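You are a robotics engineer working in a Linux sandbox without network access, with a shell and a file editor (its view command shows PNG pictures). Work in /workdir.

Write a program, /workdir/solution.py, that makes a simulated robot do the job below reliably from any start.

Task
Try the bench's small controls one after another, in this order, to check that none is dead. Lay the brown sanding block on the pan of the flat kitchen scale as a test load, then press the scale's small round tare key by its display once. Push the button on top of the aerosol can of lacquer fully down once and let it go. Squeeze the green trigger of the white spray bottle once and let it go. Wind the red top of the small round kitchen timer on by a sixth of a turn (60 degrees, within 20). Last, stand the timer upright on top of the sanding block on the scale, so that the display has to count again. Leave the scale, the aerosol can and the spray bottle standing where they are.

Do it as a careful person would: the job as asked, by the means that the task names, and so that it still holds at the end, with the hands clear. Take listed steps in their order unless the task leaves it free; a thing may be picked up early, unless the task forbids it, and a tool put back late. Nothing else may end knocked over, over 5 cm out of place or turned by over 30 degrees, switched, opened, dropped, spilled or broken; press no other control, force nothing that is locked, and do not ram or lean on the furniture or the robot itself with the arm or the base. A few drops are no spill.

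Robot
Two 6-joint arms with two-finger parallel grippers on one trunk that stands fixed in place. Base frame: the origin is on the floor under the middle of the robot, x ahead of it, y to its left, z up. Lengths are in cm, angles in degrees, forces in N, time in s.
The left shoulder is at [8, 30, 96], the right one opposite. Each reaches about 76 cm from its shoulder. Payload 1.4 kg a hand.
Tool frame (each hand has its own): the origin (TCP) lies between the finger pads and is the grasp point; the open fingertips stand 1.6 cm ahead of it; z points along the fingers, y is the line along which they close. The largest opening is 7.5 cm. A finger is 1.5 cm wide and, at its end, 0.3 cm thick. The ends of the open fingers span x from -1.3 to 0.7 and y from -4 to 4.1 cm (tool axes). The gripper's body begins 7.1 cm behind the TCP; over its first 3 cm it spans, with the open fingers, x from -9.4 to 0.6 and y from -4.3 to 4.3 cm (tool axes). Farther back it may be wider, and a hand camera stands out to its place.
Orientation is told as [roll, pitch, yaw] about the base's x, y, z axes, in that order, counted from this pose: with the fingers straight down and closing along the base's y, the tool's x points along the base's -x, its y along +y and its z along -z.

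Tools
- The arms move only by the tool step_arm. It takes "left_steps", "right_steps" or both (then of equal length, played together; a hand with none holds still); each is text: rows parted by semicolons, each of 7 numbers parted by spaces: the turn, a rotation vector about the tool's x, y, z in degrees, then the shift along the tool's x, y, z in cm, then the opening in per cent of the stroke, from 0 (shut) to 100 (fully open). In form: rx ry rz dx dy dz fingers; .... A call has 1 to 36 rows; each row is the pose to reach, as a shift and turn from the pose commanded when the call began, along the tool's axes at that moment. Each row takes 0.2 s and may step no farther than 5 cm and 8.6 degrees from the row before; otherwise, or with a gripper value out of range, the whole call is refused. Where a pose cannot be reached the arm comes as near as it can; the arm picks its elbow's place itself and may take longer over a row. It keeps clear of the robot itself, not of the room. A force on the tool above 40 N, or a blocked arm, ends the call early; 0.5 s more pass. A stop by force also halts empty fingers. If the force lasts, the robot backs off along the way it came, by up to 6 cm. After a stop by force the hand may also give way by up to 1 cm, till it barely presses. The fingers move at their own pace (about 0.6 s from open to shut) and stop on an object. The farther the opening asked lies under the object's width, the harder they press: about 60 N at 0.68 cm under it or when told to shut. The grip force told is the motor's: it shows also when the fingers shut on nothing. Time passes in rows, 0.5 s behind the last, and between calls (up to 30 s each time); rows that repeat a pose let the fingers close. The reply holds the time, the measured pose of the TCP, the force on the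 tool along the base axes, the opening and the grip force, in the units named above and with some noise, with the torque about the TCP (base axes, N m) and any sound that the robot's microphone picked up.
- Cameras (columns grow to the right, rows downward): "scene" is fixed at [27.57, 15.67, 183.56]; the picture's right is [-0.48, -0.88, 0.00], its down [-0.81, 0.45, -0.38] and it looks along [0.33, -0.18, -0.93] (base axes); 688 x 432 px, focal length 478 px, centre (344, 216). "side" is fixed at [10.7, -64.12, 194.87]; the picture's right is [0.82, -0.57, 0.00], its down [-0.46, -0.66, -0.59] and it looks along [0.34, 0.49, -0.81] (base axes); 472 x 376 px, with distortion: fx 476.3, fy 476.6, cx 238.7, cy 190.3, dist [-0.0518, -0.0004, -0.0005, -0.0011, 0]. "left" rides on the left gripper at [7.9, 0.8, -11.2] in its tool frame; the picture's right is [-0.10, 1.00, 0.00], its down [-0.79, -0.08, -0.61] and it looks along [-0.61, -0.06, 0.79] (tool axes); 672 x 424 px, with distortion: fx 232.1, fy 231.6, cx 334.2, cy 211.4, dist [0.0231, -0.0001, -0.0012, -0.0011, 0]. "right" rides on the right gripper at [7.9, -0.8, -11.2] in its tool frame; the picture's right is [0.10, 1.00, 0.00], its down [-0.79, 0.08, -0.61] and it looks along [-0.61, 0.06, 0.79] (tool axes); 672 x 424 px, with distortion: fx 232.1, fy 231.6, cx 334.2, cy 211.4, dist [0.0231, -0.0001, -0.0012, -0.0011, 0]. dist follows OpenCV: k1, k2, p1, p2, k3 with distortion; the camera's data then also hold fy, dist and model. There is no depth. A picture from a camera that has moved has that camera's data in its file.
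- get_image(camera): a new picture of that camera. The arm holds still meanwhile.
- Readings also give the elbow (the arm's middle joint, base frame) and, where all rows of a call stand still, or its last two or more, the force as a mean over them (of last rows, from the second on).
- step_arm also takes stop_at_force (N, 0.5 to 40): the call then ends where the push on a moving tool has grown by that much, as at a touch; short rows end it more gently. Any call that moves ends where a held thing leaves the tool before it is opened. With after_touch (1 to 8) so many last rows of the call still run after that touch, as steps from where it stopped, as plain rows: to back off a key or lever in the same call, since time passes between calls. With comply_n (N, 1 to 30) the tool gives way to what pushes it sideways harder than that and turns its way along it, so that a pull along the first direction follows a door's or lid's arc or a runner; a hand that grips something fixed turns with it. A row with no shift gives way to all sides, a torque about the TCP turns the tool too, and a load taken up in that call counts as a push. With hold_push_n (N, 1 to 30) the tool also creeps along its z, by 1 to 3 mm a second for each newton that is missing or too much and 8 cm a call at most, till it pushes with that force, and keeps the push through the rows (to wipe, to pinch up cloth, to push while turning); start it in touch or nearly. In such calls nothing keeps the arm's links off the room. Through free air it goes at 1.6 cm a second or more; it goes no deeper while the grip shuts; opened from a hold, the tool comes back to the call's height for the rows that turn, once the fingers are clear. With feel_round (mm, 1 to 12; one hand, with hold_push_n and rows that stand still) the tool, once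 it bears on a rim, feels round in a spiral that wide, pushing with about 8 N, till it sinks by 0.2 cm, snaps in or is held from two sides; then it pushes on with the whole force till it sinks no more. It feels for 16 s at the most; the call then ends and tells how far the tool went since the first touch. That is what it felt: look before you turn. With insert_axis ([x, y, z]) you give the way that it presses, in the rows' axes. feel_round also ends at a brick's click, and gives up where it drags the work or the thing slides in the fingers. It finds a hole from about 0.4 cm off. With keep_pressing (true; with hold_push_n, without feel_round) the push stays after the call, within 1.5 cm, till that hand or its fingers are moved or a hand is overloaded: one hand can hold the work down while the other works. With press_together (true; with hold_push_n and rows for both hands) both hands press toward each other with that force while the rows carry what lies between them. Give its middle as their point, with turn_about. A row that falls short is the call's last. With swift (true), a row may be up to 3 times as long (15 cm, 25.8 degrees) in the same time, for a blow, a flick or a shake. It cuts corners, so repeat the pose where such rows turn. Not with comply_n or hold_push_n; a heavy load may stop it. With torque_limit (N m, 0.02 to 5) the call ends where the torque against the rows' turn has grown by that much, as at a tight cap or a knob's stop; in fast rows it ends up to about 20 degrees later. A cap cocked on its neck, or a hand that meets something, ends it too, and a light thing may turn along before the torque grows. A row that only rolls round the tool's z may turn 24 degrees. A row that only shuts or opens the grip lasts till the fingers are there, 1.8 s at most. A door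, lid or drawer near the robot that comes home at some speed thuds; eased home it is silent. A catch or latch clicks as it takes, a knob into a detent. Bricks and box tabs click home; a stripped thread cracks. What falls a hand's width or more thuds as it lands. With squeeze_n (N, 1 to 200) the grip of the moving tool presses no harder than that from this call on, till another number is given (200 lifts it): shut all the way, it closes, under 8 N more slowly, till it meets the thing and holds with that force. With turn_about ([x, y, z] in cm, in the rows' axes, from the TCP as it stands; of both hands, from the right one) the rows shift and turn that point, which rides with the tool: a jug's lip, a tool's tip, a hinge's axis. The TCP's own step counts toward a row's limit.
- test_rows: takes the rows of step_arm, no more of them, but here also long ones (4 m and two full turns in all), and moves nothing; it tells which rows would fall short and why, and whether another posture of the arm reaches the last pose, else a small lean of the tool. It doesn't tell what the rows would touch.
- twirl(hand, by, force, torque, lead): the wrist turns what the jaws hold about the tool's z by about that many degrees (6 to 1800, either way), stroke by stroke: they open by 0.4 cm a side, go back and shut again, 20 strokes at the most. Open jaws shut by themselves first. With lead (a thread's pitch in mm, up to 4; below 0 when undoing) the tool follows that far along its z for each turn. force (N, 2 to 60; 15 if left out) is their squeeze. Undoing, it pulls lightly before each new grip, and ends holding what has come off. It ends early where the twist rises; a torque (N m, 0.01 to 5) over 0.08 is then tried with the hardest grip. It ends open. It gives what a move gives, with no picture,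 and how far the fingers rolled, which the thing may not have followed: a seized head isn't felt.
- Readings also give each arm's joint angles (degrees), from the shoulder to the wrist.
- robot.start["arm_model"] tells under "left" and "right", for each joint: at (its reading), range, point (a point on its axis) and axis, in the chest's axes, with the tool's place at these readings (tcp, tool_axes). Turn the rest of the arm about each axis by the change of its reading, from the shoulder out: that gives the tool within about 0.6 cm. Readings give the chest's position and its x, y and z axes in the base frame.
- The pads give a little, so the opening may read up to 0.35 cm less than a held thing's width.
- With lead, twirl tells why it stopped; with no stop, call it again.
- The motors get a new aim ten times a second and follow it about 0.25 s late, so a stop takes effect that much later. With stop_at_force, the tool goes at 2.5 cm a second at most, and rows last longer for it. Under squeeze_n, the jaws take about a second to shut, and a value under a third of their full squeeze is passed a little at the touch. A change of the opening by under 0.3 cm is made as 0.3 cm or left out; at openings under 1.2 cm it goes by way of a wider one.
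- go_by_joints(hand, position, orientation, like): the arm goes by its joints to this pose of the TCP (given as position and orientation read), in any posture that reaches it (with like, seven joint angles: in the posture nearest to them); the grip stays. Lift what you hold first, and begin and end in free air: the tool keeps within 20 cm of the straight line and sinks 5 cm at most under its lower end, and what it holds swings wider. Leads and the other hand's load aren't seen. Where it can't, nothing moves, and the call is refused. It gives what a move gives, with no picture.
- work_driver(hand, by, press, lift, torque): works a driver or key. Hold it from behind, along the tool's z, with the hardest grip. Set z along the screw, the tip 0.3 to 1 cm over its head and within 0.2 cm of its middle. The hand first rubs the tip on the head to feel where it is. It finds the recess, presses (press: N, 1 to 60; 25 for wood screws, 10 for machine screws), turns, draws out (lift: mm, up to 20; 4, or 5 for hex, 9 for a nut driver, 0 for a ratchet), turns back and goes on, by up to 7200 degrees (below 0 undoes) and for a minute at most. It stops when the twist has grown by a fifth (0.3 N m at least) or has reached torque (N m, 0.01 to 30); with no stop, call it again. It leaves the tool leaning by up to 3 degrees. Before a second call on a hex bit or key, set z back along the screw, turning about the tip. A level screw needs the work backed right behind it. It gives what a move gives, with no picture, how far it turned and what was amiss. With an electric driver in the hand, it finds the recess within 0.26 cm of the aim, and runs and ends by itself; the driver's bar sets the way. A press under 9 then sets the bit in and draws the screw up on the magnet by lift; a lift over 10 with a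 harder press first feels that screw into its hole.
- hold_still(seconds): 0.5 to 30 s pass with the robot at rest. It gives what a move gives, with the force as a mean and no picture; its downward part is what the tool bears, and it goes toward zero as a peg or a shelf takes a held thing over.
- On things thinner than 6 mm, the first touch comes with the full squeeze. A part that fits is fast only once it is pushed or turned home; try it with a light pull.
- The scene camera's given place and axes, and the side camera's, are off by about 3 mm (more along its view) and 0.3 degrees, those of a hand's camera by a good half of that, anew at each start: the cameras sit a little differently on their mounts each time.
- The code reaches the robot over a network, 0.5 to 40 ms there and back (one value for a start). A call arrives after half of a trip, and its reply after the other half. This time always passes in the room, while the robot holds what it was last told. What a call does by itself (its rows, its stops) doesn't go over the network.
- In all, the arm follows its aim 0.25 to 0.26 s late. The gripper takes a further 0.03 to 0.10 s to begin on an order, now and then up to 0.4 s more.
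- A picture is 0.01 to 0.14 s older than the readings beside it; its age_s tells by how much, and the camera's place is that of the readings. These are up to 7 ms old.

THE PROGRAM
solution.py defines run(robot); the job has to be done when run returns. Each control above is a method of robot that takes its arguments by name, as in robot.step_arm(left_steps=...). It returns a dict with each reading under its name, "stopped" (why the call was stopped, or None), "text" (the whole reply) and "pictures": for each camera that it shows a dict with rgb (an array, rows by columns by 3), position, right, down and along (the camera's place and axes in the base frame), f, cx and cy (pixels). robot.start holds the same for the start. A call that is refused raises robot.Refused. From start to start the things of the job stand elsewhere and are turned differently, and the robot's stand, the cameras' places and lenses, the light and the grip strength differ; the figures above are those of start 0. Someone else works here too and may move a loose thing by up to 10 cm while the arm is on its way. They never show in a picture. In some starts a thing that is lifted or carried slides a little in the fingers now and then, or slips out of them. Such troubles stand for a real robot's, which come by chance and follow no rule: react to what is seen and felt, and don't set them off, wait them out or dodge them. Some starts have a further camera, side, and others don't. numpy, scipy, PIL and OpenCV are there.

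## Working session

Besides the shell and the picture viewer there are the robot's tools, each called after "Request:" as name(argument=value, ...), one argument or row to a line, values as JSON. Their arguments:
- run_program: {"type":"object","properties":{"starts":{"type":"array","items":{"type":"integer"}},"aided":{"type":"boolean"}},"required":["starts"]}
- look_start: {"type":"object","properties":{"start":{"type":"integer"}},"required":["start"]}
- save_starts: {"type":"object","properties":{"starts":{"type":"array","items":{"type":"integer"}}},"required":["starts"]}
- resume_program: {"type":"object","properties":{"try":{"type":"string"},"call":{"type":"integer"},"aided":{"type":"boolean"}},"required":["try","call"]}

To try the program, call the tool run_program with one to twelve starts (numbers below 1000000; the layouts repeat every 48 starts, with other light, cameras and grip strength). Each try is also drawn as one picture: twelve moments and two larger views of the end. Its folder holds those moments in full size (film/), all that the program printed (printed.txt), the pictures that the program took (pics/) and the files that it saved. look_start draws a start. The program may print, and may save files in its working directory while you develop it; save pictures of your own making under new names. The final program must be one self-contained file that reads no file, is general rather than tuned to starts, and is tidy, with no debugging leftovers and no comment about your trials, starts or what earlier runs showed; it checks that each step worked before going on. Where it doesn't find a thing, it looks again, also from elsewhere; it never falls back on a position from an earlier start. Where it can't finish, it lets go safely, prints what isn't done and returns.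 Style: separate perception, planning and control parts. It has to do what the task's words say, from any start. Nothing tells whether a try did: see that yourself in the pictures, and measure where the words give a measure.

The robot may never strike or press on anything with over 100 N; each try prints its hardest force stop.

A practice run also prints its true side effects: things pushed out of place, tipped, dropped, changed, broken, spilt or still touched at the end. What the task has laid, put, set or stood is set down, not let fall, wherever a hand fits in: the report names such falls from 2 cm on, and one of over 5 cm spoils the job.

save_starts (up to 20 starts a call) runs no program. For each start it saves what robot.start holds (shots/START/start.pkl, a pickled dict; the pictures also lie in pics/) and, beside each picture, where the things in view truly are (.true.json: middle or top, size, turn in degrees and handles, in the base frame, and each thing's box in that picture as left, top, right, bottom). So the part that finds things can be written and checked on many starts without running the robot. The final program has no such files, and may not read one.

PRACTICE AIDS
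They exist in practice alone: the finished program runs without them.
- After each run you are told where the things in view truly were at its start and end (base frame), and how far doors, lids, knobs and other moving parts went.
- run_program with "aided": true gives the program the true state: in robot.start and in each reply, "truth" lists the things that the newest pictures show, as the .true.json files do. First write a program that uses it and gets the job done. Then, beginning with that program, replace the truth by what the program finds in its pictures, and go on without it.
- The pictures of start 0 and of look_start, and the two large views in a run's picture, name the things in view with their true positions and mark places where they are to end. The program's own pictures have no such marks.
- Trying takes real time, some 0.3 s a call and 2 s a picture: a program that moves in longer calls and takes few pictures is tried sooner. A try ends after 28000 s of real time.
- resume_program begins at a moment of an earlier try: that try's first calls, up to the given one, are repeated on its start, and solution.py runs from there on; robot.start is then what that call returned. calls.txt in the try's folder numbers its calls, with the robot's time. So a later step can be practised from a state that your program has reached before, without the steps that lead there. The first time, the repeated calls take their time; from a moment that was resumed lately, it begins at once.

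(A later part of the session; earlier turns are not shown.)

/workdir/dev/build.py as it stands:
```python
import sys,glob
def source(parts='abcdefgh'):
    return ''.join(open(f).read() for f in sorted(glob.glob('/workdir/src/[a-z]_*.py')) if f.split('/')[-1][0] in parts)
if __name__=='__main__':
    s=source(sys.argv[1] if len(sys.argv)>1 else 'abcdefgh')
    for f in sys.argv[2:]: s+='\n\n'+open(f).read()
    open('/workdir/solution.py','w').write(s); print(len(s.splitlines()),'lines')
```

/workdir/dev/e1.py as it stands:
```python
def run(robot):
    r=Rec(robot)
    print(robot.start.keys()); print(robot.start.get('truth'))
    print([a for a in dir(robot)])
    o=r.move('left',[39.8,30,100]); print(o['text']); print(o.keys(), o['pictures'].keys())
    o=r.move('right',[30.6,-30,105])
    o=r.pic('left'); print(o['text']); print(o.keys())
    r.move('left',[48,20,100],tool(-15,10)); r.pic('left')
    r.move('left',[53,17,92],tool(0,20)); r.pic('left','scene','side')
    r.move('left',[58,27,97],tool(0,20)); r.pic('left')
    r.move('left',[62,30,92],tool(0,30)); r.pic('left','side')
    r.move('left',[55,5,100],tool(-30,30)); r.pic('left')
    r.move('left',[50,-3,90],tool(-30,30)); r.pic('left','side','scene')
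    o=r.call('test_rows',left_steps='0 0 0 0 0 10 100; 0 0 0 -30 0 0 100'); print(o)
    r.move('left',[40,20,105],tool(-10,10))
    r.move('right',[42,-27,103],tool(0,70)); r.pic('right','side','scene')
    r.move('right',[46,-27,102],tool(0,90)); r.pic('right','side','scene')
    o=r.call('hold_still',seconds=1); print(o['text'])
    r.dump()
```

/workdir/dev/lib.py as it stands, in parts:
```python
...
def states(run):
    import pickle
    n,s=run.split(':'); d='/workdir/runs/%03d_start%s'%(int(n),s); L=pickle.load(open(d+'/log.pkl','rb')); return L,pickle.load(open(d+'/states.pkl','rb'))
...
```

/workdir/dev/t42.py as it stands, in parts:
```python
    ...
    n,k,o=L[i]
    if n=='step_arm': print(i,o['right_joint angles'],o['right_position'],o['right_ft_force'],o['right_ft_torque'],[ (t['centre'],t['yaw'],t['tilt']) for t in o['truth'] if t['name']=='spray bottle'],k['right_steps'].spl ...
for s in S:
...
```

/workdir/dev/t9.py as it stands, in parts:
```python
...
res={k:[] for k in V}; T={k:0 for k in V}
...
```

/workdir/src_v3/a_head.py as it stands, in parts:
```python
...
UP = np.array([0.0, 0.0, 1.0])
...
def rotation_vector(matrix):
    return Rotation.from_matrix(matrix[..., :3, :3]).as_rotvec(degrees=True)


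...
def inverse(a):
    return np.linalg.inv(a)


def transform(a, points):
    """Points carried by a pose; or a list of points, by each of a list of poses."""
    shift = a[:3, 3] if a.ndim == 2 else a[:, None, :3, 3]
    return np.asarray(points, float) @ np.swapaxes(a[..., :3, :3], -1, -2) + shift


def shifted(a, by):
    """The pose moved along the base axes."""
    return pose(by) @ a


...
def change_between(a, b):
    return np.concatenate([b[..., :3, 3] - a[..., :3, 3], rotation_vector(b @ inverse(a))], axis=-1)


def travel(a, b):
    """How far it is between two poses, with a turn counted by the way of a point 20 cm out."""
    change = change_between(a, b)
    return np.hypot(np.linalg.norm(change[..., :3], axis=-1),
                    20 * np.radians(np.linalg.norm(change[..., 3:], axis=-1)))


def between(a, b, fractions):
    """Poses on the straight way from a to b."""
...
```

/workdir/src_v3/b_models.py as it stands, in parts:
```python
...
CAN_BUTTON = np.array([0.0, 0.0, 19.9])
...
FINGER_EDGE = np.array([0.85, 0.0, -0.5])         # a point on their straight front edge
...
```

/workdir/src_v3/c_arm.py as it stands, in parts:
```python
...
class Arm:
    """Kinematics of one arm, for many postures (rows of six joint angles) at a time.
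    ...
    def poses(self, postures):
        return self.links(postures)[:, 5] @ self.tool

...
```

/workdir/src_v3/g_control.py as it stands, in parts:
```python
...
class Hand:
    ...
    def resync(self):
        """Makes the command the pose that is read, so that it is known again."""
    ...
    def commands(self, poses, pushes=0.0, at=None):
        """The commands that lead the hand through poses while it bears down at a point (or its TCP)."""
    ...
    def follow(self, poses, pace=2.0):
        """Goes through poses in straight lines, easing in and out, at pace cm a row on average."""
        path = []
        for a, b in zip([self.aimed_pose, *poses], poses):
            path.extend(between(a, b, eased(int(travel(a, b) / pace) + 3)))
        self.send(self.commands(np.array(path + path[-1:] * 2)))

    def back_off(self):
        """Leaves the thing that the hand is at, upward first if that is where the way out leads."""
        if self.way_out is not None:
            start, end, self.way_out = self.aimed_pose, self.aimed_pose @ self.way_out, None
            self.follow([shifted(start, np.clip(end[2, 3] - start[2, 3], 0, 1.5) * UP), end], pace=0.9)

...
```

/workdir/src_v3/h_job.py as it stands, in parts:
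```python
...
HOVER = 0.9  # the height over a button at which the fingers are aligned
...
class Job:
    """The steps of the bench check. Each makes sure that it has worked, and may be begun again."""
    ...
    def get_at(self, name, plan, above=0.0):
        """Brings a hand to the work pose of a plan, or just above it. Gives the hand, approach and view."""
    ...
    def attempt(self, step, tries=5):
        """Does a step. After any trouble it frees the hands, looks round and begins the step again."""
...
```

View /workdir/out/z.png

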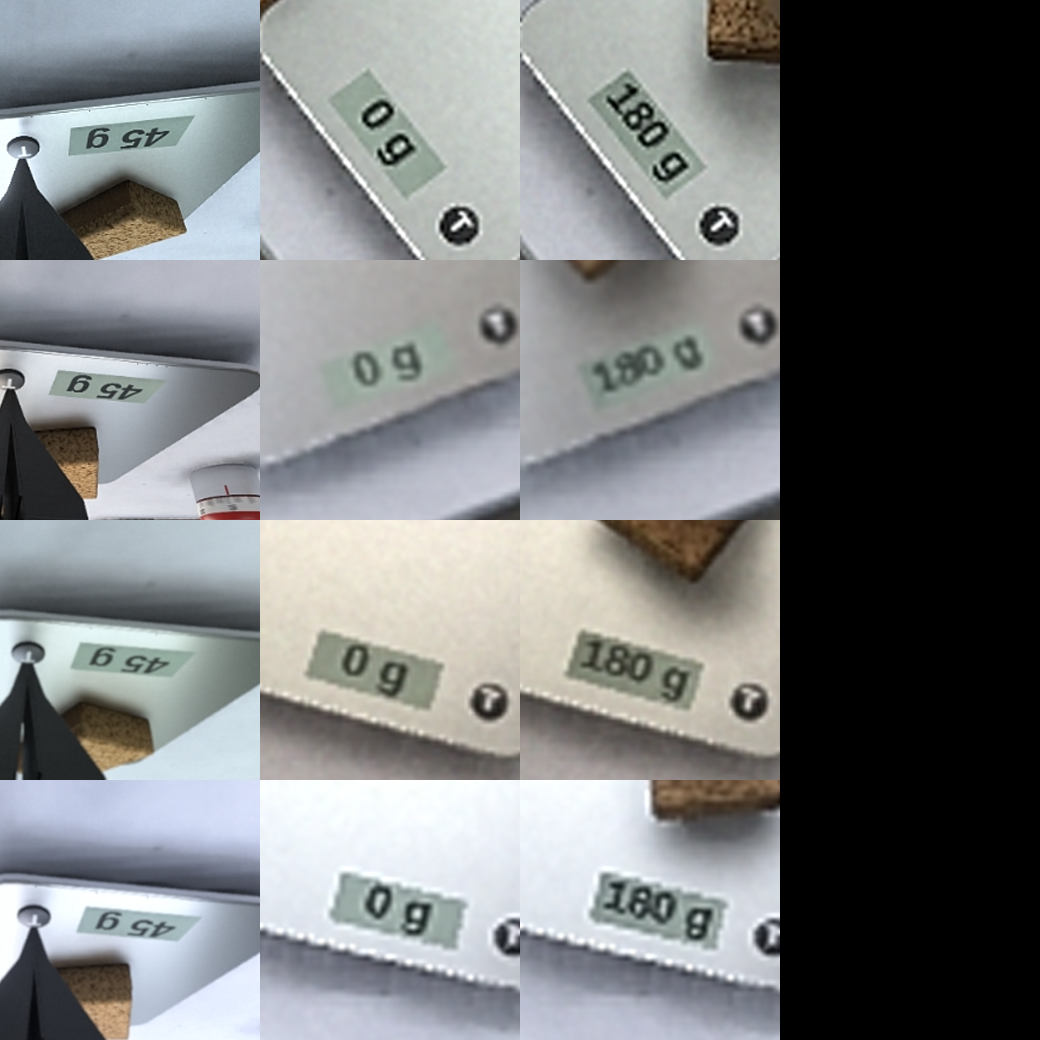

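```bash
cd /workdir; grep -c "HEARD" runs/0{24,25,26,30,31,34,37}*/out.txt | awk -F: '$2!=3' | tr '\n' ' '; echo; grep -H "HEARD.*,\|HEARD [^c]" runs/0{24,25,26,30,31,34,35,37}*/out.txt; awk -v a=37 -v b=47 '{n=substr($2,2)+0} n>=a&&n<=b' runs/037_start73/out.txt | cut -c1-200; cd dev; python3 - <<'E'
from lib import *
L,S=states('37:73'); n,k,o=L[45]; print(k['left_steps' if 'left_steps' in k else 'right_steps'].replace(';','\n')); print(o['text']); print(L[44][2]['time_s'])
print([t for t in o['truth'] if 'lacq' in t['name']])
E
```

```text
runs/025_start21/out.txt:2 runs/031_start46/out.txt:0 
runs/037_start73/out.txt:104.4 #45 HEARD click, click
 76.5 #37 follow l 2 (44.5,-0.6,90.2 az0 t25) lag [-0.  -0.  -0.  -0.1 -0.1 -0.1]
 76.5 #37 press_tare ========== DONE
 82.2 #38 follow l 1 (32.0,36.0,108.0 az-22 t43) lag [ 0.1  0.1 -0.1  0.1  0.5  0. ]
 90.2 #39 follow r 2 (60.6,-11.7,103.0 az-19 t87) lag [-0.2 -0.1 -0.5 -0.6  0.6 -0.1]
 94.3 #40 set_fingers (0.0,) 0.06 T bl[56.9, 4.9, 83.3]|0,0 ti[57.3, 32.3, 81.7]|19,0 0.0 -0.0 -0.0 -0.0
 94.3 #41 view right ca0.92 d=[ 0.  -0.1  0.2 -0.3 -0.1 -0. ]
 94.3 #41 look ok ca(65.0,-13.2,80.0|0)  T bl[56.9, 4.9, 83.3]|0,0 ti[57.3, 32.3, 81.7]|19,0 0.0 -0.0 -0.0 -0.0
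 96.0 #42 follow r 1 (60.8,-11.7,103.0 az-19 t87) lag [-0.   0.  -0.  -0.1 -0.1  0. ]
 96.0 #42 settle [-0.    0.01 -0.04 -0.05 -0.07  0.04]
 98.9 #43 follow r 1 (65.5,-13.4,101.6 az-19 t87) lag [-0.1  0.1  0.1  0.2 -0.2 -0.1]
 98.9 #43 settle [-0.07  0.05  0.08  0.16 -0.15 -0.06]
 98.9 #44 view right ca0.91 d=[ 0.   0.  -0.1 -0.2  0.1  0. ]
 98.9 #44 look ok ca(64.9,-13.2,80.0|0)  T bl[56.9, 4.9, 83.3]|0,0 ti[57.3, 32.3, 81.7]|19,0 0.0 -0.0 -0.0 -0.0
104.4 #45 HEARD click, click
104.4 #45 bear_down [-0.15  0.01 -0.34 -0.06 -0.06 -0.42] F [-0.4, 0.0, 2.8] T bl[56.9, 4.9, 83.3]|0,0 ti[57.3, 32.3, 81.7]|19,0 0.0 -0.0 -0.0 -0.0
107.7 #46 follow r 2 (60.7,-11.7,103.0 az-20 t86) lag [ 0.  -0.  -0.2 -0.2  0.2 -0. ]
107.7 #46 push_can ========== DONE
115.2 #47 follow r 2 (32.0,-36.0,108.0 az22 t43) lag [ 0.1 -0.1 -0.   0.   0.3 -0.2]
0.219 -0.111 0.256 0.485 -0.099 -0.139 0.000
0.465 0.145 0.129 0.992 -0.197 -0.269 0.000
0.544 0.123 0.300 1.197 -0.164 -0.335 0.000
0.685 4.943 -4.592 5.260 -0.715 -0.786 0.000
0.766 7.367 -7.118 7.147 -1.112 -1.069 0.000
0.848 9.795 -9.640 9.001 -1.569 -1.411 0.000
0.931 12.227 -12.158 10.817 -2.083 -1.810 0.000
1.015 14.664 -14.671 12.591 -2.653 -2.265 0.000
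1.100 17.104 -17.181 14.318 -3.276 -2.774 0.000
1.186 19.549 -19.686 15.995 -3.951 -3.337 0.000
1.318 23.224 -23.436 18.409 -5.055 -4.275 0.000
1.318 23.224 -23.436 18.409 -5.055 -4.275 0.000
1.318 23.224 -23.436 18.409 -5.055 -4.275 0.000
1.318 23.224 -23.436 18.409 -5.055 -4.275 0.000
1.318 23.224 -23.436 18.409 -5.055 -4.275 0.000
1.208 20.161 -20.312 16.407 -4.128 -3.485 0.000
1.100 17.104 -17.181 14.318 -3.276 -2.774 0.000
0.994 14.054 -14.043 12.151 -2.506 -2.146 0.000
0.889 11.011 -10.899 9.914 -1.819 -1.603 0.000
0.787 7.974 -7.749 7.614 -1.221 -1.149 0.000
0.685 4.943 -4.592 5.260 -0.715 -0.786 0.000
0.603 2.524 -2.062 3.344 -0.377 -0.563 0.000
0.603 2.524 -2.062 3.344 -0.377 -0.563 0.000
0.603 2.524 -2.062 3.344 -0.377 -0.563 0.000
time_s: 104.4
left_position: [32.72, 35.41, 107.25]
left_orientation: [-7.1, -40.7, -16.5]
left_ft_force: [-1.0, -2.0, -1.9]
left_mean force: [-0.49, -2.1, -1.8]
left_ft_torque: [0.04, -0.04, 0.01]
left_opening: 0.0
left_grip_force: 45.5
left_joint angles: [-25.2, -15.7, 0.0, 101.6, 66.1, 58.4, -36.3]
left_elbow: [1.31, 27.8, 121.41]
right_position: [64.95, -13.27, 101.28]
right_orientation: [56.6, -86.9, -76.5]
right_ft_force: [-0.4, 0.0, 2.8]
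right_mean force: [-1.86, -0.83, 2.84]
right_ft_torque: [0.0, 0.02, -0.05]
right_opening: 0.06
right_grip_force: 0.0
right_joint angles: [27.1, 38.0, 0.0, 89.8, -35.3, 137.0, 4.4]
right_elbow: [22.3, -21.69, 116.79]
right joints allow a turn about the tool's z of: [110.0, -120.0]
chest position: [-0.02, -0.02, 95.99]
chest axes: [[1.0, 0.0, 0.0001], [0.0, 1.0, 0.0], [-0.0001, 0.0, 1.0]]
heard: click, clickTraceback (most recent call last):
  File "<stdin>", line 2, in <module>
KeyError: 'time_s'
```

```bash
cd /workdir; cat > dev/can3.py <<'E'
def _send(s,commands,swift):
    rows=[s.command]; k=2.8 if swift else 1
    for c in commands:
        ch=change_between(*s.arm.poses([rows[-1],c])); n=1+int(max(np.linalg.norm(ch[:3])/4.5,np.linalg.norm(ch[3:])/7)/k)
        rows.extend(np.linspace(rows[-1],c,n+1)[1:])
    chunk=np.array(rows[1:]); steps=inverse(s.arm.poses(s.command))@s.arm.poses(chunk)
    table=np.c_[rotation_vector(steps),steps[:,:3,3],np.full(len(steps),s.fingers)]
    r=s.robot.step_arm(**{s.name+'_steps':';'.join(' '.join('%.3f'%v for v in row) for row in table)},**({'swift':True} if swift else {}))
    s.readings.update(r); s.command=chunk[-1]
    if r['stopped']: s.resync()
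    return str(r.get('heard','')).count('click'),r['stopped']
_PROF={
 'A':([4,8,12,16,19,19,19,19,19,14,9,4,2,2,2],0),
 'B':([1,2,2.5,2.5,2.5,8,12,16,19,19,19,19,19,14,9,4,2,2,2],0),
 'C':([1,2,2.5,2.5,2.5,11,19,19,19,19,19,19,10,1,1,1,1],1),
 'S':([2,4,5,6,7,8,9,10,11,12,14,16,19,19,19,14,9,4,2,2,2],0),
 'R':([1,2,2.5,2.5,2.5,8,12,16,19,19,19,16,13,11,10,9,8,7,6,5,4,2,2,2],0),
}
def _run(robot):
    job=Job(robot); job.attempt(job.find_things); res={k:{} for k in _PROF}
    for rep in range(_REPS):
        hand,ap,_=job.get_at('can',plan_button,HOVER); P=job.places['can']; W=P@ap.work; at=transform(P,CAN_BUTTON)
        for dz in _DZ:
            for name,(pushes,swift) in _PROF.items():
                tool=shifted(W,dz*UP); count=int(travel(hand.aimed_pose,tool)/.25)
                ph=np.r_[np.arange(1,count+1)/(count+1),np.ones(len(pushes))]
                n,stop=_send(hand,hand.commands(between(hand.aimed_pose,tool,ph),np.r_[np.zeros(count),pushes],at),swift)
                hand.sounds.clear(); hand.follow([shifted(W,(HOVER+dz)*UP)],pace=.7); m=''.join(hand.sounds).count('click')
                res[name].setdefault(dz,[]).append(str(n)+'+'*m+('!' if stop else ''))
        hand.back_off()
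    print(hand.name)
    for k,v in res.items(): print(k,{d:''.join(x) for d,x in v.items()})
_REPS=4; _DZ=(-.3,0,.3,.7)
E
python3 dev/build.py abcdefgh dev/wrap.py dev/can3.py
```

```text
1837 lines
```

Request:
run_program(
  starts=[73,60],
  aided=true,
)

```text
start 73: the program ran to its end; ended at 672 s after 207 calls; force stops 0; side effects: none; picture: runs/038_start73/film.png
truly, at the start (base frame, cm): sanding block middle [53.1, 20.3, 81.5], turned 18.0 degrees; kitchen scale pan top [56.8, 5.0, 81.8], turned -90.0 degrees; kitchen scale tare button middle [46.4, -0.5, 81.9], slid to -0.0 (shut 0.0, open 0.2); lacquer spray button middle [65.0, -13.0, 99.2], slid to -0.0 (shut 0.0, open 0.3); spray bottle trigger middle [50.0, -24.9, 102.5], turned to -0.0 degrees (shut 0.0, open 20.0); dial middle [57.3, 32.3, 84.8], turned to 0.0 degrees (shut 0.0, open 355.0); kitchen timer middle [57.3, 32.3, 81.7], turned 19.0 degrees; rubber stamp middle [48.0, 30.0, 83.9], turned -90.0 degrees; spray bottle middle [50.0, -21.3, 93.5], turned 90.0 degrees; kitchen scale middle [55.0, 5.0, 80.9], turned -90.0 degrees; middle table drawer middle [61.1, 55.0, 70.1], slid to 0.0 (shut 0.0, open 32.0); right table drawer middle [61.1, 4.5, 70.1], slid to 0.0 (shut 0.0, open 32.0); lacquer spray can middle [65.0, -13.0, 89.0], turned -90.0 degrees
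truly, at the end (base frame, cm): sanding block middle [53.1, 20.3, 81.5], turned 18.0 degrees; kitchen scale pan top [56.8, 5.0, 81.8], turned -90.0 degrees; kitchen scale tare button middle [46.4, -0.5, 81.9], slid to -0.0 (shut 0.0, open 0.2); lacquer spray button middle [64.9, -12.9, 99.2], slid to -0.0 (shut 0.0, open 0.3); spray bottle trigger middle [50.0, -24.9, 102.5], turned to -0.0 degrees (shut 0.0, open 20.0); dial middle [57.3, 32.3, 84.8], turned to 0.0 degrees (shut 0.0, open 355.0); kitchen timer middle [57.3, 32.3, 81.7], turned 19.0 degrees; lacquer spray can middle [64.9, -12.9, 89.0], turned -89.0 degrees; spray bottle middle [50.0, -21.3, 93.5], turned 90.0 degrees; kitchen scale middle [55.0, 5.0, 80.9], turned -90.0 degrees; rubber stamp middle [48.0, 30.0, 83.9], turned -90.0 degrees; right table drawer middle [61.1, 4.5, 70.1], slid to 0.0 (shut 0.0, open 32.0)
truly, parts that move: kitchen scale tare button slides from 0 (shut) to 2 (open) mm: -0 at the start, -0 to -0 on the way, -0 at the end; lacquer spray button slides from 0 (shut) to 3 (open) mm: -0 at the start, -0 to -0 on the way, -0 at the end; spray bottle trigger turns from 0 (shut) to 20 (open) degrees: -0 at the start, -0 to -0 on the way, -0 at the end; dial turns from 0 (shut) to 355 (open) degrees: 0 at the start, 0 to 0 on the way, 0 at the end; middle table drawer slides from 0 (shut) to 320 (open) mm: 0 at the start, 0 to 0 on the way, 0 at the end; right table drawer slides from 0 (shut) to 320 (open) mm: 0 at the start, 0 to 0 on the way, 0 at the end
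right
A {-0.3: '1111', 0: '1111', 0.3: '1111', 0.7: '1111'}
B {-0.3: '1111', 0: '1111', 0.3: '1111', 0.7: '1111'}
C {-0.3: '1111', 0: '1111', 0.3: '1111', 0.7: '1111'}
S {-0.3: '1111', 0: '1211', 0.3: '1111', 0.7: '2111'}
R {-0.3: '1111', 0: '1111', 0.3: '1111', 0.7: '1111'}

start 60: the program ran to its end; ended at 687 s after 208 calls; force stops 0; side effects: none; picture: runs/038_start60/film.png
truly, at the start (base frame, cm): sanding block middle [48.0, 19.0, 81.5], turned -90.0 degrees; kitchen scale pan top [56.8, 5.0, 81.8], turned -90.0 degrees; kitchen scale tare button middle [46.4, -0.5, 81.9], slid to -0.0 (shut 0.0, open 0.2); lacquer spray button middle [65.0, -13.0, 99.2], slid to -0.0 (shut 0.0, open 0.3); spray bottle trigger middle [50.0, -24.9, 102.5], turned to -0.0 degrees (shut 0.0, open 20.0); dial middle [62.5, 28.3, 84.8], turned to 0.0 degrees (shut 0.0, open 355.0); kitchen timer middle [62.5, 28.3, 81.7], turned 61.0 degrees; rubber stamp middle [48.0, 30.0, 83.9], turned -90.0 degrees; spray bottle middle [50.0, -21.3, 93.5], turned 90.0 degrees; kitchen scale middle [55.0, 5.0, 80.9], turned -90.0 degrees; right table drawer middle [61.1, 4.5, 70.1], slid to 0.0 (shut 0.0, open 32.0); middle table drawer middle [61.1, 55.0, 70.1], slid to 0.0 (shut 0.0, open 32.0); lacquer spray can middle [65.0, -13.0, 89.0], turned -90.0 degrees
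truly, at the end (base frame, cm): sanding block middle [48.0, 19.0, 81.5], turned -90.0 degrees; kitchen scale pan top [56.8, 5.0, 81.8], turned -90.0 degrees; kitchen scale tare button middle [46.4, -0.5, 81.9], slid to -0.0 (shut 0.0, open 0.2); lacquer spray button middle [65.5, -13.3, 99.2], slid to -0.0 (shut 0.0, open 0.3); spray bottle trigger middle [50.0, -24.9, 102.5], turned to -0.0 degrees (shut 0.0, open 20.0); dial middle [62.5, 28.3, 84.8], turned to 0.0 degrees (shut 0.0, open 355.0); kitchen timer middle [62.5, 28.3, 81.7], turned 61.0 degrees; lacquer spray can middle [65.5, -13.3, 89.0], turned -90.0 degrees; spray bottle middle [50.0, -21.3, 93.5], turned 90.0 degrees; kitchen scale middle [55.0, 5.0, 80.9], turned -90.0 degrees; right table drawer middle [61.1, 4.5, 70.1], slid to 0.0 (shut 0.0, open 32.0); black plaque middle [100.0, -9.9, 82.7], turned -92.0 degrees
truly, parts that move: kitchen scale tare button slides from 0 (shut) to 2 (open) mm: -0 at the start, -0 to -0 on the way, -0 at the end; lacquer spray button slides from 0 (shut) to 3 (open) mm: -0 at the start, -0 to -0 on the way, -0 at the end; spray bottle trigger turns from 0 (shut) to 20 (open) degrees: -0 at the start, -0 to -0 on the way, -0 at the end; dial turns from 0 (shut) to 355 (open) degrees: 0 at the start, 0 to 0 on the way, 0 at the end; right table drawer slides from 0 (shut) to 320 (open) mm: 0 at the start, 0 to 0 on the way, 0 at the end; middle table drawer slides from 0 (shut) to 320 (open) mm: 0 at the start, 0 to 0 on the way, 0 at the end
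left
A {-0.3: '1111', 0: '1111', 0.3: '1111', 0.7: '1111'}
B {-0.3: '1111', 0: '1111', 0.3: '1111', 0.7: '1111'}
C {-0.3: '1111', 0: '1111', 0.3: '1111', 0.7: '1111'}
S {-0.3: '1111', 0: '1111', 0.3: '1111', 0.7: '1111'}
R {-0.3: '1111', 0: '1111', 0.3: '1111', 0.7: '1111'}
```

```bash
cd /workdir; cat > dev/can4.py <<'E'
_PROF={
 'A':([4,8,12,16,19,19,19,19,19,14,9,4,2,2,2],0),
 'B':([1,2,2.5,2.5,2.5,8,12,16,19,19,19,19,19,14,9,4,2,2,2],0),
 'C':([1,2,2.5,2.5,2.5,11,19,19,19,19,19,19,10,1,1,1,1],1),
 'S':([2,4,5,6,7,8,9,10,11,12,14,16,19,19,19,14,9,4,2,2,2],0),
}
_REPS=10; _DZ=(-.2,.1,.4)
E
python3 dev/build.py abcdefgh dev/wrap.py dev/can3.py dev/can4.py
```

```text
1846 lines
```

Request:
run_program(
  starts=[73,74,78,94],
  aided=true,
)

```text
start 73: the program ran to its end; ended at 1005 s after 326 calls; force stops 0; side effects: none; picture: runs/039_start73/film.png
truly, at the start (base frame, cm): sanding block middle [53.1, 20.3, 81.5], turned 18.0 degrees; kitchen scale pan top [56.8, 5.0, 81.8], turned -90.0 degrees; kitchen scale tare button middle [46.4, -0.5, 81.9], slid to -0.0 (shut 0.0, open 0.2); lacquer spray button middle [65.0, -13.0, 99.2], slid to -0.0 (shut 0.0, open 0.3); spray bottle trigger middle [50.0, -24.9, 102.5], turned to -0.0 degrees (shut 0.0, open 20.0); dial middle [57.3, 32.3, 84.8], turned to 0.0 degrees (shut 0.0, open 355.0); kitchen timer middle [57.3, 32.3, 81.7], turned 19.0 degrees; rubber stamp middle [48.0, 30.0, 83.9], turned -90.0 degrees; spray bottle middle [50.0, -21.3, 93.5], turned 90.0 degrees; kitchen scale middle [55.0, 5.0, 80.9], turned -90.0 degrees; middle table drawer middle [61.1, 55.0, 70.1], slid to 0.0 (shut 0.0, open 32.0); right table drawer middle [61.1, 4.5, 70.1], slid to 0.0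 (shut 0.0, open 32.0); lacquer spray can middle [65.0, -13.0, 89.0], turned -90.0 degrees
truly, at the end (base frame, cm): sanding block middle [53.1, 20.3, 81.5], turned 18.0 degrees; kitchen scale pan top [56.8, 5.0, 81.8], turned -90.0 degrees; kitchen scale tare button middle [46.4, -0.5, 81.9], slid to -0.0 (shut 0.0, open 0.2); lacquer spray button middle [65.0, -12.9, 99.2], slid to -0.0 (shut 0.0, open 0.3); spray bottle trigger middle [50.0, -24.9, 102.5], turned to -0.0 degrees (shut 0.0, open 20.0); dial middle [57.3, 32.3, 84.8], turned to 0.0 degrees (shut 0.0, open 355.0); kitchen timer middle [57.3, 32.3, 81.7], turned 19.0 degrees; lacquer spray can middle [65.0, -12.9, 89.0], turned -90.0 degrees; spray bottle middle [50.0, -21.3, 93.5], turned 90.0 degrees; kitchen scale middle [55.0, 5.0, 80.9], turned -90.0 degrees; rubber stamp middle [48.0, 30.0, 83.9], turned -90.0 degrees; right table drawer middle [61.1, 4.5, 70.1], slid to 0.0 (shut 0.0, open 32.0); black plaque middle [100.0, -9.9, 82.7], turned -92.0 degrees
truly, parts that move: kitchen scale tare button slides from 0 (shut) to 2 (open) mm: -0 at the start, -0 to -0 on the way, -0 at the end; lacquer spray button slides from 0 (shut) to 3 (open) mm: -0 at the start, -0 to -0 on the way, -0 at the end; spray bottle trigger turns from 0 (shut) to 20 (open) degrees: -0 at the start, -0 to -0 on the way, -0 at the end; dial turns from 0 (shut) to 355 (open) degrees: 0 at the start, 0 to 0 on the way, 0 at the end; middle table drawer slides from 0 (shut) to 320 (open) mm: 0 at the start, 0 to 0 on the way, 0 at the end; right table drawer slides from 0 (shut) to 320 (open) mm: 0 at the start, 0 to 0 on the way, 0 at the end
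right
A {-0.2: '1111111111', 0.1: '1111111111', 0.4: '1111111111'}
B {-0.2: '1111111111', 0.1: '1111111111', 0.4: '1111111111'}
C {-0.2: '1111111111', 0.1: '1111111111', 0.4: '1111111111'}
S {-0.2: '1111111111', 0.1: '1111111111', 0.4: '1111111111'}

start 74: the program ran to its end; ended at 343 s after 126 calls; force stops 0; side effects: lacquer tipped; lacquer was pushed out of place; picture: runs/039_start74/film.png
truly, at the start (base frame, cm): sanding block middle [55.4, 19.1, 81.5], turned 168.0 degrees; kitchen scale pan top [61.8, 5.0, 81.8], turned -90.0 degrees; kitchen scale tare button middle [51.4, -0.5, 81.9], slid to -0.0 (shut 0.0, open 0.2); lacquer spray button middle [70.0, -13.0, 99.2], slid to -0.0 (shut 0.0, open 0.3); spray bottle trigger middle [55.0, -24.9, 102.5], turned to -0.0 degrees (shut 0.0, open 20.0); dial middle [62.5, 37.8, 84.8], turned to 0.0 degrees (shut 0.0, open 355.0); kitchen timer middle [62.5, 37.8, 81.7], turned -147.0 degrees; rubber stamp middle [53.0, 30.0, 83.9], turned -90.0 degrees; spray bottle middle [55.0, -21.3, 93.5], turned 90.0 degrees; kitchen scale middle [60.0, 5.0, 80.9], turned -90.0 degrees; lacquer spray can middle [70.0, -13.0, 89.0], turned -90.0 degrees; middle table drawer middle [66.1, 55.0, 70.1], slid to 0.0 (shut 0.0, open 32.0); right table drawer middle [66.1, 4.5, 70.1], slid to 0.0 (shut 0.0, open 32.0)
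truly, at the end (base frame, cm): sanding block middle [55.4, 19.1, 81.5], turned 168.0 degrees; kitchen scale pan top [61.7, 5.2, 81.8], turned -91.0 degrees; kitchen scale tare button middle [51.2, -0.1, 81.9], slid to -0.0 (shut 0.0, open 0.2); lacquer spray button middle [60.8, -9.3, 83.3], slid to -0.0 (shut 0.0, open 0.3); spray bottle trigger middle [55.0, -24.9, 102.5], turned to -0.0 degrees (shut 0.0, open 20.0); dial middle [62.5, 37.8, 84.8], turned to 0.0 degrees (shut 0.0, open 355.0); kitchen timer middle [62.5, 37.8, 81.7], turned -147.0 degrees; spray bottle middle [55.0, -21.3, 93.5], turned 90.0 degrees; lacquer spray can middle [50.8, -7.3, 83.3], turned -101.0 degrees; kitchen scale middle [59.9, 5.2, 80.9], turned -91.0 degrees; rubber stamp middle [53.0, 30.0, 83.9], turned -90.0 degrees; right table drawer middle [66.1, 4.5, 70.1], slid to 0.0 (shut 0.0, open 32.0); black plaque middle [105.0, -9.9, 82.7], turned -92.0 degrees
truly, parts that move: kitchen scale tare button slides from 0 (shut) to 2 (open) mm: -0 at the start, -0 to -0 on the way, -0 at the end; lacquer spray button slides from 0 (shut) to 3 (open) mm: -0 at the start, -0 to -0 on the way, -0 at the end; spray bottle trigger turns from 0 (shut) to 20 (open) degrees: -0 at the start, -0 to -0 on the way, -0 at the end; dial turns from 0 (shut) to 355 (open) degrees: 0 at the start, 0 to 0 on the way, 0 at the end; middle table drawer slides from 0 (shut) to 320 (open) mm: 0 at the start, 0 to 0 on the way, 0 at the end; right table drawer slides from 0 (shut) to 320 (open) mm: 0 at the start, 0 to 0 on the way, 0 at the end
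=job.places['can']; W=P@ap.work; at=transform(P,CAN_BUTTON)
              ~~~~~~~~~~^^^^^^^^^^^^^^^^^^^^^^^^^
  File "solution.py", line 1498, in get_at
    hand, approach = self.reach(name, plan)
                     ~~~~~~~~~~^^^^^^^^^^^^
  File "solution.py", line 1475, in reach
    raise Failure(f"cannot get a clear sight of the {name}")
<run_path>.Failure: cannot get a clear sight of the can

start 78: the program ran to its end; ended at 1031 s after 342 calls; force stops 0; side effects: none; picture: runs/039_start78/film.png
truly, at the start (base frame, cm): sanding block middle [45.6, 9.0, 81.5], turned -2.0 degrees; kitchen scale pan top [51.8, -5.0, 81.8], turned -90.0 degrees; kitchen scale tare button middle [41.4, -10.5, 81.9], slid to -0.0 (shut 0.0, open 0.2); lacquer spray button middle [60.0, -23.0, 99.2], slid to -0.0 (shut 0.0, open 0.3); spray bottle trigger middle [45.0, -34.9, 102.5], turned to -0.0 degrees (shut 0.0, open 20.0); dial middle [67.2, 12.9, 84.8], turned to 0.0 degrees (shut 0.0, open 355.0); kitchen timer middle [67.2, 12.9, 81.7], turned -176.0 degrees; rubber stamp middle [43.0, 20.0, 83.9], turned -90.0 degrees; spray bottle middle [45.0, -31.3, 93.5], turned 90.0 degrees; middle table drawer middle [56.1, 45.0, 70.1], slid to 0.0 (shut 0.0, open 32.0); kitchen scale middle [50.0, -5.0, 80.9], turned -90.0 degrees; lacquer spray can middle [60.0, -23.0, 89.0], turned -90.0 degrees; paint can key middle [65.0, 54.8, 80.3], turned -78.0 degrees; right table drawer middle [56.1, -5.5, 70.1], slid to 0.0 (shut 0.0, open 32.0)
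truly, at the end (base frame, cm): sanding block middle [45.6, 9.0, 81.5], turned -2.0 degrees; kitchen scale pan top [51.8, -5.0, 81.8], turned -90.0 degrees; kitchen scale tare button middle [41.4, -10.5, 81.9], slid to -0.0 (shut 0.0, open 0.2); lacquer spray button middle [59.8, -22.9, 99.2], slid to -0.0 (shut 0.0, open 0.3); spray bottle trigger middle [45.0, -34.9, 102.5], turned to -0.0 degrees (shut 0.0, open 20.0); dial middle [67.2, 12.9, 84.8], turned to 0.0 degrees (shut 0.0, open 355.0); kitchen timer middle [67.2, 12.9, 81.7], turned -176.0 degrees; lacquer spray can middle [59.8, -22.9, 89.0], turned -89.0 degrees; spray bottle middle [45.0, -31.3, 93.5], turned 90.0 degrees; kitchen scale middle [50.0, -5.0, 80.9], turned -90.0 degrees; rubber stamp middle [43.0, 20.0, 83.9], turned -90.0 degrees; right table drawer middle [56.1, -5.5, 70.1], slid to 0.0 (shut 0.0, open 32.0); black plaque middle [95.0, -19.9, 82.7], turned -92.0 degrees
truly, parts that move: kitchen scale tare button slides from 0 (shut) to 2 (open) mm: -0 at the start, -0 to -0 on the way, -0 at the end; lacquer spray button slides from 0 (shut) to 3 (open) mm: -0 at the start, -0 to -0 on the way, -0 at the end; spray bottle trigger turns from 0 (shut) to 20 (open) degrees: -0 at the start, -0 to -0 on the way, -0 at the end; dial turns from 0 (shut) to 355 (open) degrees: 0 at the start, 0 to 0 on the way, 0 at the end; middle table drawer slides from 0 (shut) to 320 (open) mm: 0 at the start, 0 to 0 on the way, 0 at the end; right table drawer slides from 0 (shut) to 320 (open) mm: 0 at the start, 0 to 0 on the way, 0 at the end
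right
A {-0.2: '1111111111', 0.1: '1111111111', 0.4: '1111111111'}
B {-0.2: '1111111111', 0.1: '1111111111', 0.4: '1111111111'}
C {-0.2: '1111111111', 0.1: '1111111111', 0.4: '1111111111'}
S {-0.2: '1111111111', 0.1: '1111111111', 0.4: '1111111111'}

start 94: the program ran to its end; ended at 1033 s after 335 calls; force stops 0; side effects: none; picture: runs/039_start94/film.png
truly, at the start (base frame, cm): sanding block middle [50.5, 20.2, 81.5], turned -1.0 degrees; kitchen scale pan top [56.8, 5.0, 81.8], turned -90.0 degrees; kitchen scale tare button middle [46.4, -0.5, 81.9], slid to -0.0 (shut 0.0, open 0.2); lacquer spray button middle [65.0, -13.0, 99.2], slid to -0.0 (shut 0.0, open 0.3); spray bottle trigger middle [50.0, -24.9, 102.5], turned to -0.0 degrees (shut 0.0, open 20.0); dial middle [67.5, 31.0, 84.8], turned to 0.0 degrees (shut 0.0, open 355.0); kitchen timer middle [67.5, 31.0, 81.7], turned -138.0 degrees; rubber stamp middle [48.0, 30.0, 83.9], turned -90.0 degrees; spray bottle middle [50.0, -21.3, 93.5], turned 90.0 degrees; kitchen scale middle [55.0, 5.0, 80.9], turned -90.0 degrees; middle table drawer middle [61.1, 55.0, 70.1], slid to 0.0 (shut 0.0, open 32.0); right table drawer middle [61.1, 4.5, 70.1], slid to 0.0 (shut 0.0, open 32.0); lacquer spray can middle [65.0, -13.0, 89.0], turned -90.0 degrees
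truly, at the end (base frame, cm): sanding block middle [50.5, 20.2, 81.5], turned -1.0 degrees; kitchen scale pan top [56.8, 5.0, 81.8], turned -90.0 degrees; kitchen scale tare button middle [46.4, -0.5, 81.9], slid to -0.0 (shut 0.0, open 0.2); lacquer spray button middle [65.0, -12.8, 99.2], slid to -0.0 (shut 0.0, open 0.3); spray bottle trigger middle [50.0, -24.9, 102.5], turned to -0.0 degrees (shut 0.0, open 20.0); dial middle [67.5, 31.0, 84.8], turned to 0.0 degrees (shut 0.0, open 355.0); kitchen timer middle [67.5, 31.0, 81.7], turned -138.0 degrees; lacquer spray can middle [65.0, -12.8, 89.0], turned -89.0 degrees; spray bottle middle [50.0, -21.3, 93.5], turned 90.0 degrees; kitchen scale middle [55.0, 5.0, 80.9], turned -90.0 degrees; right table drawer middle [61.1, 4.5, 70.1], slid to 0.0 (shut 0.0, open 32.0); black plaque middle [100.0, -9.9, 82.7], turned -92.0 degrees
truly, parts that move: kitchen scale tare button slides from 0 (shut) to 2 (open) mm: -0 at the start, -0 to -0 on the way, -0 at the end; lacquer spray button slides from 0 (shut) to 3 (open) mm: -0 at the start, -0 to -0 on the way, -0 at the end; spray bottle trigger turns from 0 (shut) to 20 (open) degrees: -0 at the start, -0 to -0 on the way, -0 at the end; dial turns from 0 (shut) to 355 (open) degrees: 0 at the start, 0 to 0 on the way, 0 at the end; middle table drawer slides from 0 (shut) to 320 (open) mm: 0 at the start, 0 to 0 on the way, 0 at the end; right table drawer slides from 0 (shut) to 320 (open) mm: 0 at the start, 0 to 0 on the way, 0 at the end
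left
A {-0.2: '1111111111', 0.1: '1111111111', 0.4: '1111111111'}
B {-0.2: '1111111111', 0.1: '1111111111', 0.4: '1111111111'}
C {-0.2: '1111111111', 0.1: '1111111111', 0.4: '1111111111'}
S {-0.2: '1111111111', 0.1: '1111111111', 0.4: '1111111111'}
```

```bash
cd /workdir/dev; python3 - <<'E'
from lib import *
L,S=states('39:74')
k2=0
for i,(n,k,o) in enumerate(L):
    if i<17 or not o: continue
    t=[(t['centre'],t['tilt']) for t in o.get('truth',[]) if t['name']=='lacquer spray can']
    if n=='step_arm':
        h='left' if 'left_steps' in k else 'right'; rows=k[h+'_steps'].count(';')+1
        if rows>15 or (t and t[0][1]>0): print(i,h,rows,k.get('swift',''),o.get('heard'),o[h+'_position'],o[h+'_ft_force'],t,(o['stopped'] or '')[:40], o[h+'_joint angles'] if i<30 else '')
    elif n=='get_image': print(i,'img',t)
    if t and t[0][1]>50: break
E
grep "follow" ../runs/039_start74/out.txt | sed -n 6,9p
```

```text
17 right 34  None [64.79, -11.52, 104.54] [-5.5, -2.2, -0.4] [([70.0, -13.0, 89.0], 0)]  [29.6, 38.5, 0.0, 82.3, -29.6, 141.0, -1.4]
19 img [([70.0, -13.0, 89.0], 0)]
23 img [([70.0, -13.0, 89.0], 0)]
24 right 25  click [69.0, -13.08, 101.98] [2.3, 2.0, 2.3] [([70.0, -13.0, 89.0], 0)]  [25.8, 47.2, 0.0, 74.5, -32.3, 137.3, 0.1]
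26 right 28  click [69.08, -13.18, 101.96] [-1.5, -0.7, 3.1] [([70.0, -13.0, 89.0], 0)]  [25.7, 47.3, 0.0, 74.0, -31.4, 137.5, 0.1]
28 right 20 True click [69.0, -13.28, 101.99] [-6.6, -2.5, 0.0] [([70.0, -13.0, 89.0], 0)]  [25.7, 47.0, 0.0, 74.3, -31.4, 137.3, 0.0]
30 right 27  click [69.08, -13.31, 101.96] [-1.3, -0.6, 2.0] [([70.1, -13.0, 89.0], 0)]  
32 right 24  click [69.12, -13.2, 101.97] [-3.6, -2.5, 2.3] [([70.1, -13.0, 89.0], 0)]  
34 right 28  click [69.09, -13.29, 101.99] [1.2, 0.6, 2.0] [([70.0, -13.0, 89.0], 0)]  
36 right 20 True click [69.17, -13.3, 102.07] [-2.3, -0.5, 0.2] [([70.1, -13.0, 89.0], 1)]  
38 right 27  click [69.12, -13.23, 101.97] [-3.0, -1.2, 2.7] [([70.1, -13.0, 89.0], 0)]  
40 right 24  click [69.08, -13.26, 102.0] [-1.1, -0.5, 2.6] [([70.0, -13.0, 89.0], 0)]  
42 right 28  click [69.03, -13.39, 101.99] [-0.3, 0.4, 2.0] [([70.0, -13.0, 89.0], 0)]  
44 right 20 True click [68.96, -13.25, 102.04] [-7.0, -2.7, -0.2] [([70.0, -13.0, 89.0], 0)]  
46 right 27  click [69.12, -13.36, 102.01] [3.2, 2.4, 1.7] [([70.0, -13.0, 89.0], 0)]  
50 img [([70.0, -13.0, 89.0], 0)]
53 img [([70.0, -13.0, 89.0], 0)]
56 img [([70.0, -13.0, 89.0], 0)]
57 right 25  click [69.1, -13.22, 101.97] [-3.5, -0.9, 1.8] [([70.0, -13.0, 89.0], 0)]  
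59 right 28  click [69.06, -13.23, 101.94] [-4.7, -2.4, 2.1] [([70.0, -13.0, 89.0], 0)]  
61 right 20 True click [69.1, -12.98, 101.99] [-6.9, -4.0, 0.1] [([70.0, -13.0, 89.0], 0)]  
63 right 27  click [69.11, -13.13, 102.02] [5.3, 2.6, 3.1] [([70.0, -13.0, 89.0], 0)]  
65 right 24  click [69.08, -13.19, 102.0] [-1.6, -0.8, 1.7] [([70.0, -13.0, 89.0], 0)]  
67 right 28  click [68.97, -13.16, 101.98] [-3.2, -2.4, 2.0] [([70.1, -13.0, 89.0], 0)]  
69 right 20 True click [69.0, -13.12, 102.04] [-1.3, -0.6, -1.0] [([70.0, -13.0, 89.0], 0)]  
71 right 27  click, click [69.08, -13.23, 101.98] [0.0, -0.3, 1.0] [([70.0, -13.0, 89.0], 0)]  
73 right 24  click [68.98, -13.32, 102.02] [-4.0, -1.6, 0.2] [([70.0, -13.0, 89.0], 0)]  
75 right 28  click [69.03, -13.27, 102.0] [0.0, -0.2, 1.8] [([70.0, -13.0, 89.0], 0)]  
77 right 20 True click [68.92, -13.12, 102.0] [-6.2, -3.5, 0.8] [([70.0, -13.0, 89.0], 0)]  
79 right 27  click [68.93, -13.24, 101.98] [-4.1, -2.0, 1.2] [([70.0, -13.0, 89.0], 0)]  
83 img [([70.0, -13.0, 89.0], 0)]
89 img [([70.0, -13.0, 89.0], 0)]
90 right 26  click [69.15, -12.97, 101.98] [-4.9, -1.0, 2.4] [([70.0, -13.0, 89.0], 0)]  
92 right 28  click [69.2, -13.15, 101.94] [-6.5, -2.1, 2.2] [([70.0, -13.0, 89.0], 0)]  
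94 right 20 True click [69.3, -13.34, 102.03] [-8.7, -3.4, 0.8] [([70.1, -13.0, 89.0], 0)]  
96 right 27  click [69.15, -13.29, 102.02] [1.8, 0.9, 1.9] [([70.0, -13.0, 89.0], 0)]  
98 right 24  click [69.22, -13.38, 102.0] [-4.8, -2.4, 1.2] [([70.0, -13.0, 89.0], 0)]  
100 right 28  click [69.22, -13.36, 101.98] [-3.5, -1.0, 0.6] [([70.0, -13.0, 89.0], 0)]  
102 right 20 True click [69.08, -13.42, 102.1] [2.4, 0.5, -0.1] [([70.0, -13.0, 89.0], 0)]  
104 right 27  click [69.14, -13.56, 101.95] [-5.9, -2.1, 1.3] [([70.0, -13.0, 89.0], 0)]  
106 right 24  click [69.18, -13.42, 102.04] [-1.2, 0.0, 0.7] [([70.0, -13.0, 89.0], 0)]  
108 right 28  click [69.22, -13.46, 101.98] [-11.0, -4.7, 1.1] [([70.0, -13.0, 89.0], 0)]  
110 right 20 True click [69.56, -13.41, 102.13] [-0.6, -0.4, 0.3] [([70.2, -12.9, 89.0], 1)]  
112 right 27  click [68.78, -13.66, 98.05] [0.3, -0.4, -1.9] [([50.8, -7.3, 83.3], 90)]  
 43.6 #22 follow r 1 (70.6,-13.5,101.6 az-20 t87) lag [-0.1 -0.   0.2  0.1 -0.2 -0.2]
 50.9 #25 follow r 1 (70.6,-13.5,101.4 az-20 t87) lag [ 0.1 -0.  -0.3 -0.1  0.5 -0.3]
 58.8 #27 follow r 1 (70.6,-13.5,101.4 az-20 t87) lag [-0.1 -0.1 -0.4 -0.1  0.6 -0.4]
 65.0 #29 follow r 1 (70.6,-13.5,101.4 az-20 t87) lag [-0.1 -0.2 -0.7 -0.3  0.7 -0.1]
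```

```bash
cd /workdir/dev; python3 - <<'E'
from lib import *
L,S=states('39:74')
for i in range(104,114):
    n,k,o=L[i]; t=[(t['centre'],t.get('tilt'),t.get('now')) for t in o.get('truth',[]) if 'lacq' in t['name']]
    print(i,o['time_s'] if 'time_s' in o else '',o.get('right_position'),o.get('right_joint angles'),o.get('right_ft_force'),t,o.get('heard'))
s=[s for s in S if s['i']<=90][-1]; s2=[s for s in S if s['i']>90][0]; print(s2['hands']['right']['offsets'],s2['places']['can'][:3,3])
A=Arm(L[0][2],'right'); A.offsets=s2['hands']['right']['offsets']; A.shift=s2['hands']['right']['shift']
for i in list(range(88,113)):
    o=L[i][2]
    if 'right_joint angles' in o:
        T=A.poses(np.array(o['right_joint angles'])[Arm.JOINTS]+A.offsets)[0]; print(i,transform(inverse(T),transform(s2['places']['can'],CAN_BUTTON))-FINGER_EDGE)
print(L[112][1]['right_steps'].replace(';','\n'))
E
sed -n 108,116p ../runs/039_start74/calls.txt
```

```text
104 298.5 [69.14, -13.56, 101.95] [25.2, 46.6, 0.0, 74.7, -31.0, 136.0, -0.3] [-5.9, -2.1, 1.3] [([70.1, -13.0, 99.2], None, -0.0), ([70.0, -13.0, 89.0], 0, None)] click
105 300.2 [69.26, -13.36, 102.86] [25.3, 46.4, 0.0, 72.3, -27.3, 136.0, -0.2] [1.2, 0.1, -2.5] [([70.0, -13.0, 99.2], None, -0.0), ([70.0, -13.0, 89.0], 0, None)] None
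106 305.5 [69.18, -13.42, 102.04] [25.2, 46.6, 0.0, 74.4, -30.3, 135.5, -0.1] [-1.2, 0.0, 0.7] [([70.1, -13.0, 99.2], None, -0.0), ([70.0, -13.0, 89.0], 0, None)] click
107 307.2 [69.28, -13.29, 103.2] [25.3, 46.1, 0.0, 72.0, -26.7, 135.6, -0.2] [0.0, 0.2, -2.3] [([70.0, -13.0, 99.2], None, -0.0), ([70.0, -13.0, 89.0], 0, None)] None
108 313.3 [69.22, -13.46, 101.98] [25.1, 46.7, 0.0, 73.6, -28.5, 135.6, -0.2] [-11.0, -4.7, 1.1] [([70.1, -13.0, 99.2], None, -0.0), ([70.0, -13.0, 89.0], 0, None)] click
109 315.1 [69.37, -13.34, 103.28] [25.2, 46.2, 0.0, 71.7, -26.6, 135.7, -0.3] [0.5, 0.2, -2.1] [([70.0, -13.0, 99.2], None, -0.0), ([70.0, -13.0, 89.0], 0, None)] None
110 319.6 [69.56, -13.41, 102.13] [25.1, 47.6, 0.0, 72.7, -29.9, 135.9, -0.3] [-0.6, -0.4, 0.3] [([70.3, -12.9, 99.2], None, -0.0), ([70.2, -12.9, 89.0], 1, None)] click
111 321.3 [69.35, -13.36, 103.38] [25.3, 46.3, 0.0, 71.6, -27.0, 136.0, -0.3] [0.7, -0.3, -3.3] [([70.0, -12.9, 99.2], None, -0.0), ([70.0, -12.9, 89.0], 0, None)] None
112 327.2 [68.78, -13.66, 98.05] [25.1, 48.5, 0.0, 75.4, -26.7, 135.7, -0.2] [0.3, -0.4, -1.9] [([60.8, -9.3, 83.3], None, -0.0), ([50.8, -7.3, 83.3], 90, None)] click
113 328.9 [69.33, -13.42, 103.36] [25.1, 46.1, 0.0, 71.7, -26.5, 135.7, -0.1] [1.8, 1.2, -1.8] [([60.8, -9.3, 83.3], None, -0.0), ([50.8, -7.3, 83.3], 90, None)] None
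[-0.07  0.34  0.09  3.08 -0.93  2.83] [ 69.88 -13.2   80.  ]
88 [ 0.9  -0.28  0.08]
90 [-0.45 -0.14  0.06]
91 [ 0.29 -0.16  0.05]
92 [-0.52  0.   -0.05]
93 [ 0.21 -0.03 -0.02]
94 [-0.4   0.13 -0.17]
95 [ 0.42  0.09 -0.17]
96 [-0.43  0.16 -0.07]
97 [ 0.16  0.14 -0.07]
98 [-0.45  0.16 -0.1 ]
99 [ 0.5   0.08 -0.15]
100 [-0.46  0.16 -0.13]
101 [ 0.33  0.11 -0.09]
102 [-0.33  0.2  -0.02]
103 [ 0.82  0.17 -0.09]
104 [-0.4   0.34 -0.12]
105 [ 0.41  0.15 -0.1 ]
106 [-0.41  0.19 -0.11]
107 [ 0.76  0.06 -0.06]
108 [-0.5   0.31 -0.18]
109 [ 0.85  0.15 -0.17]
110 [-0.33  0.1  -0.48]
111 [ 0.95  0.08 -0.16]
112 [-4.39  0.47 -0.24]
-0.000 0.242 -0.251 1.016 -0.006 -0.009 0.000
-0.002 0.819 -0.842 2.011 -0.018 -0.023 0.000
-0.002 1.135 -1.166 2.728 0.017 0.011 0.000
-0.102 3.719 -3.811 5.148 -0.146 -0.179 0.000
-0.202 6.256 -6.401 7.241 -0.380 -0.438 0.000
-0.252 7.526 -7.694 8.276 -0.523 -0.592 0.000
-0.302 8.797 -8.986 9.304 -0.682 -0.763 0.000
-0.352 10.069 -10.277 10.324 -0.858 -0.950 0.000
-0.401 11.343 -11.567 11.335 -1.050 -1.153 0.000
-0.450 12.617 -12.856 12.336 -1.259 -1.371 0.000
-0.499 13.893 -14.144 13.327 -1.483 -1.605 0.000
-0.548 15.169 -15.431 14.307 -1.723 -1.854 0.000
-0.596 16.447 -16.717 15.276 -1.978 -2.118 0.000
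-0.692 19.005 -19.285 17.176 -2.534 -2.690 0.000
-0.787 21.568 -21.849 19.025 -3.149 -3.320 0.000
-0.926 25.420 -25.688 21.690 -4.175 -4.366 0.000
-0.926 25.420 -25.688 21.690 -4.175 -4.366 0.000
-0.926 25.420 -25.688 21.690 -4.175 -4.366 0.000
-0.810 22.209 -22.490 19.478 -3.311 -3.486 0.000
-0.692 19.005 -19.285 17.176 -2.534 -2.690 0.000
-0.572 15.808 -16.074 14.793 -1.849 -1.984 0.000
-0.450 12.617 -12.856 12.336 -1.259 -1.371 0.000
-0.327 9.433 -9.632 9.815 -0.768 -0.855 0.000
-0.202 6.256 -6.401 7.241 -0.380 -0.438 0.000
-0.102 3.719 -3.811 5.148 -0.146 -0.179 0.000
-0.102 3.719 -3.811 5.148 -0.146 -0.179 0.000
-0.102 3.719 -3.811 5.148 -0.146 -0.179 0.000
108 313.3 s step_arm
109 315.1 s step_arm
110 319.6 s step_arm
111 321.3 s step_arm
112 327.2 s step_arm
113 328.9 s step_arm
114 332.2 s step_arm
115 333.8 s step_arm
116 333.8 s get_image
```

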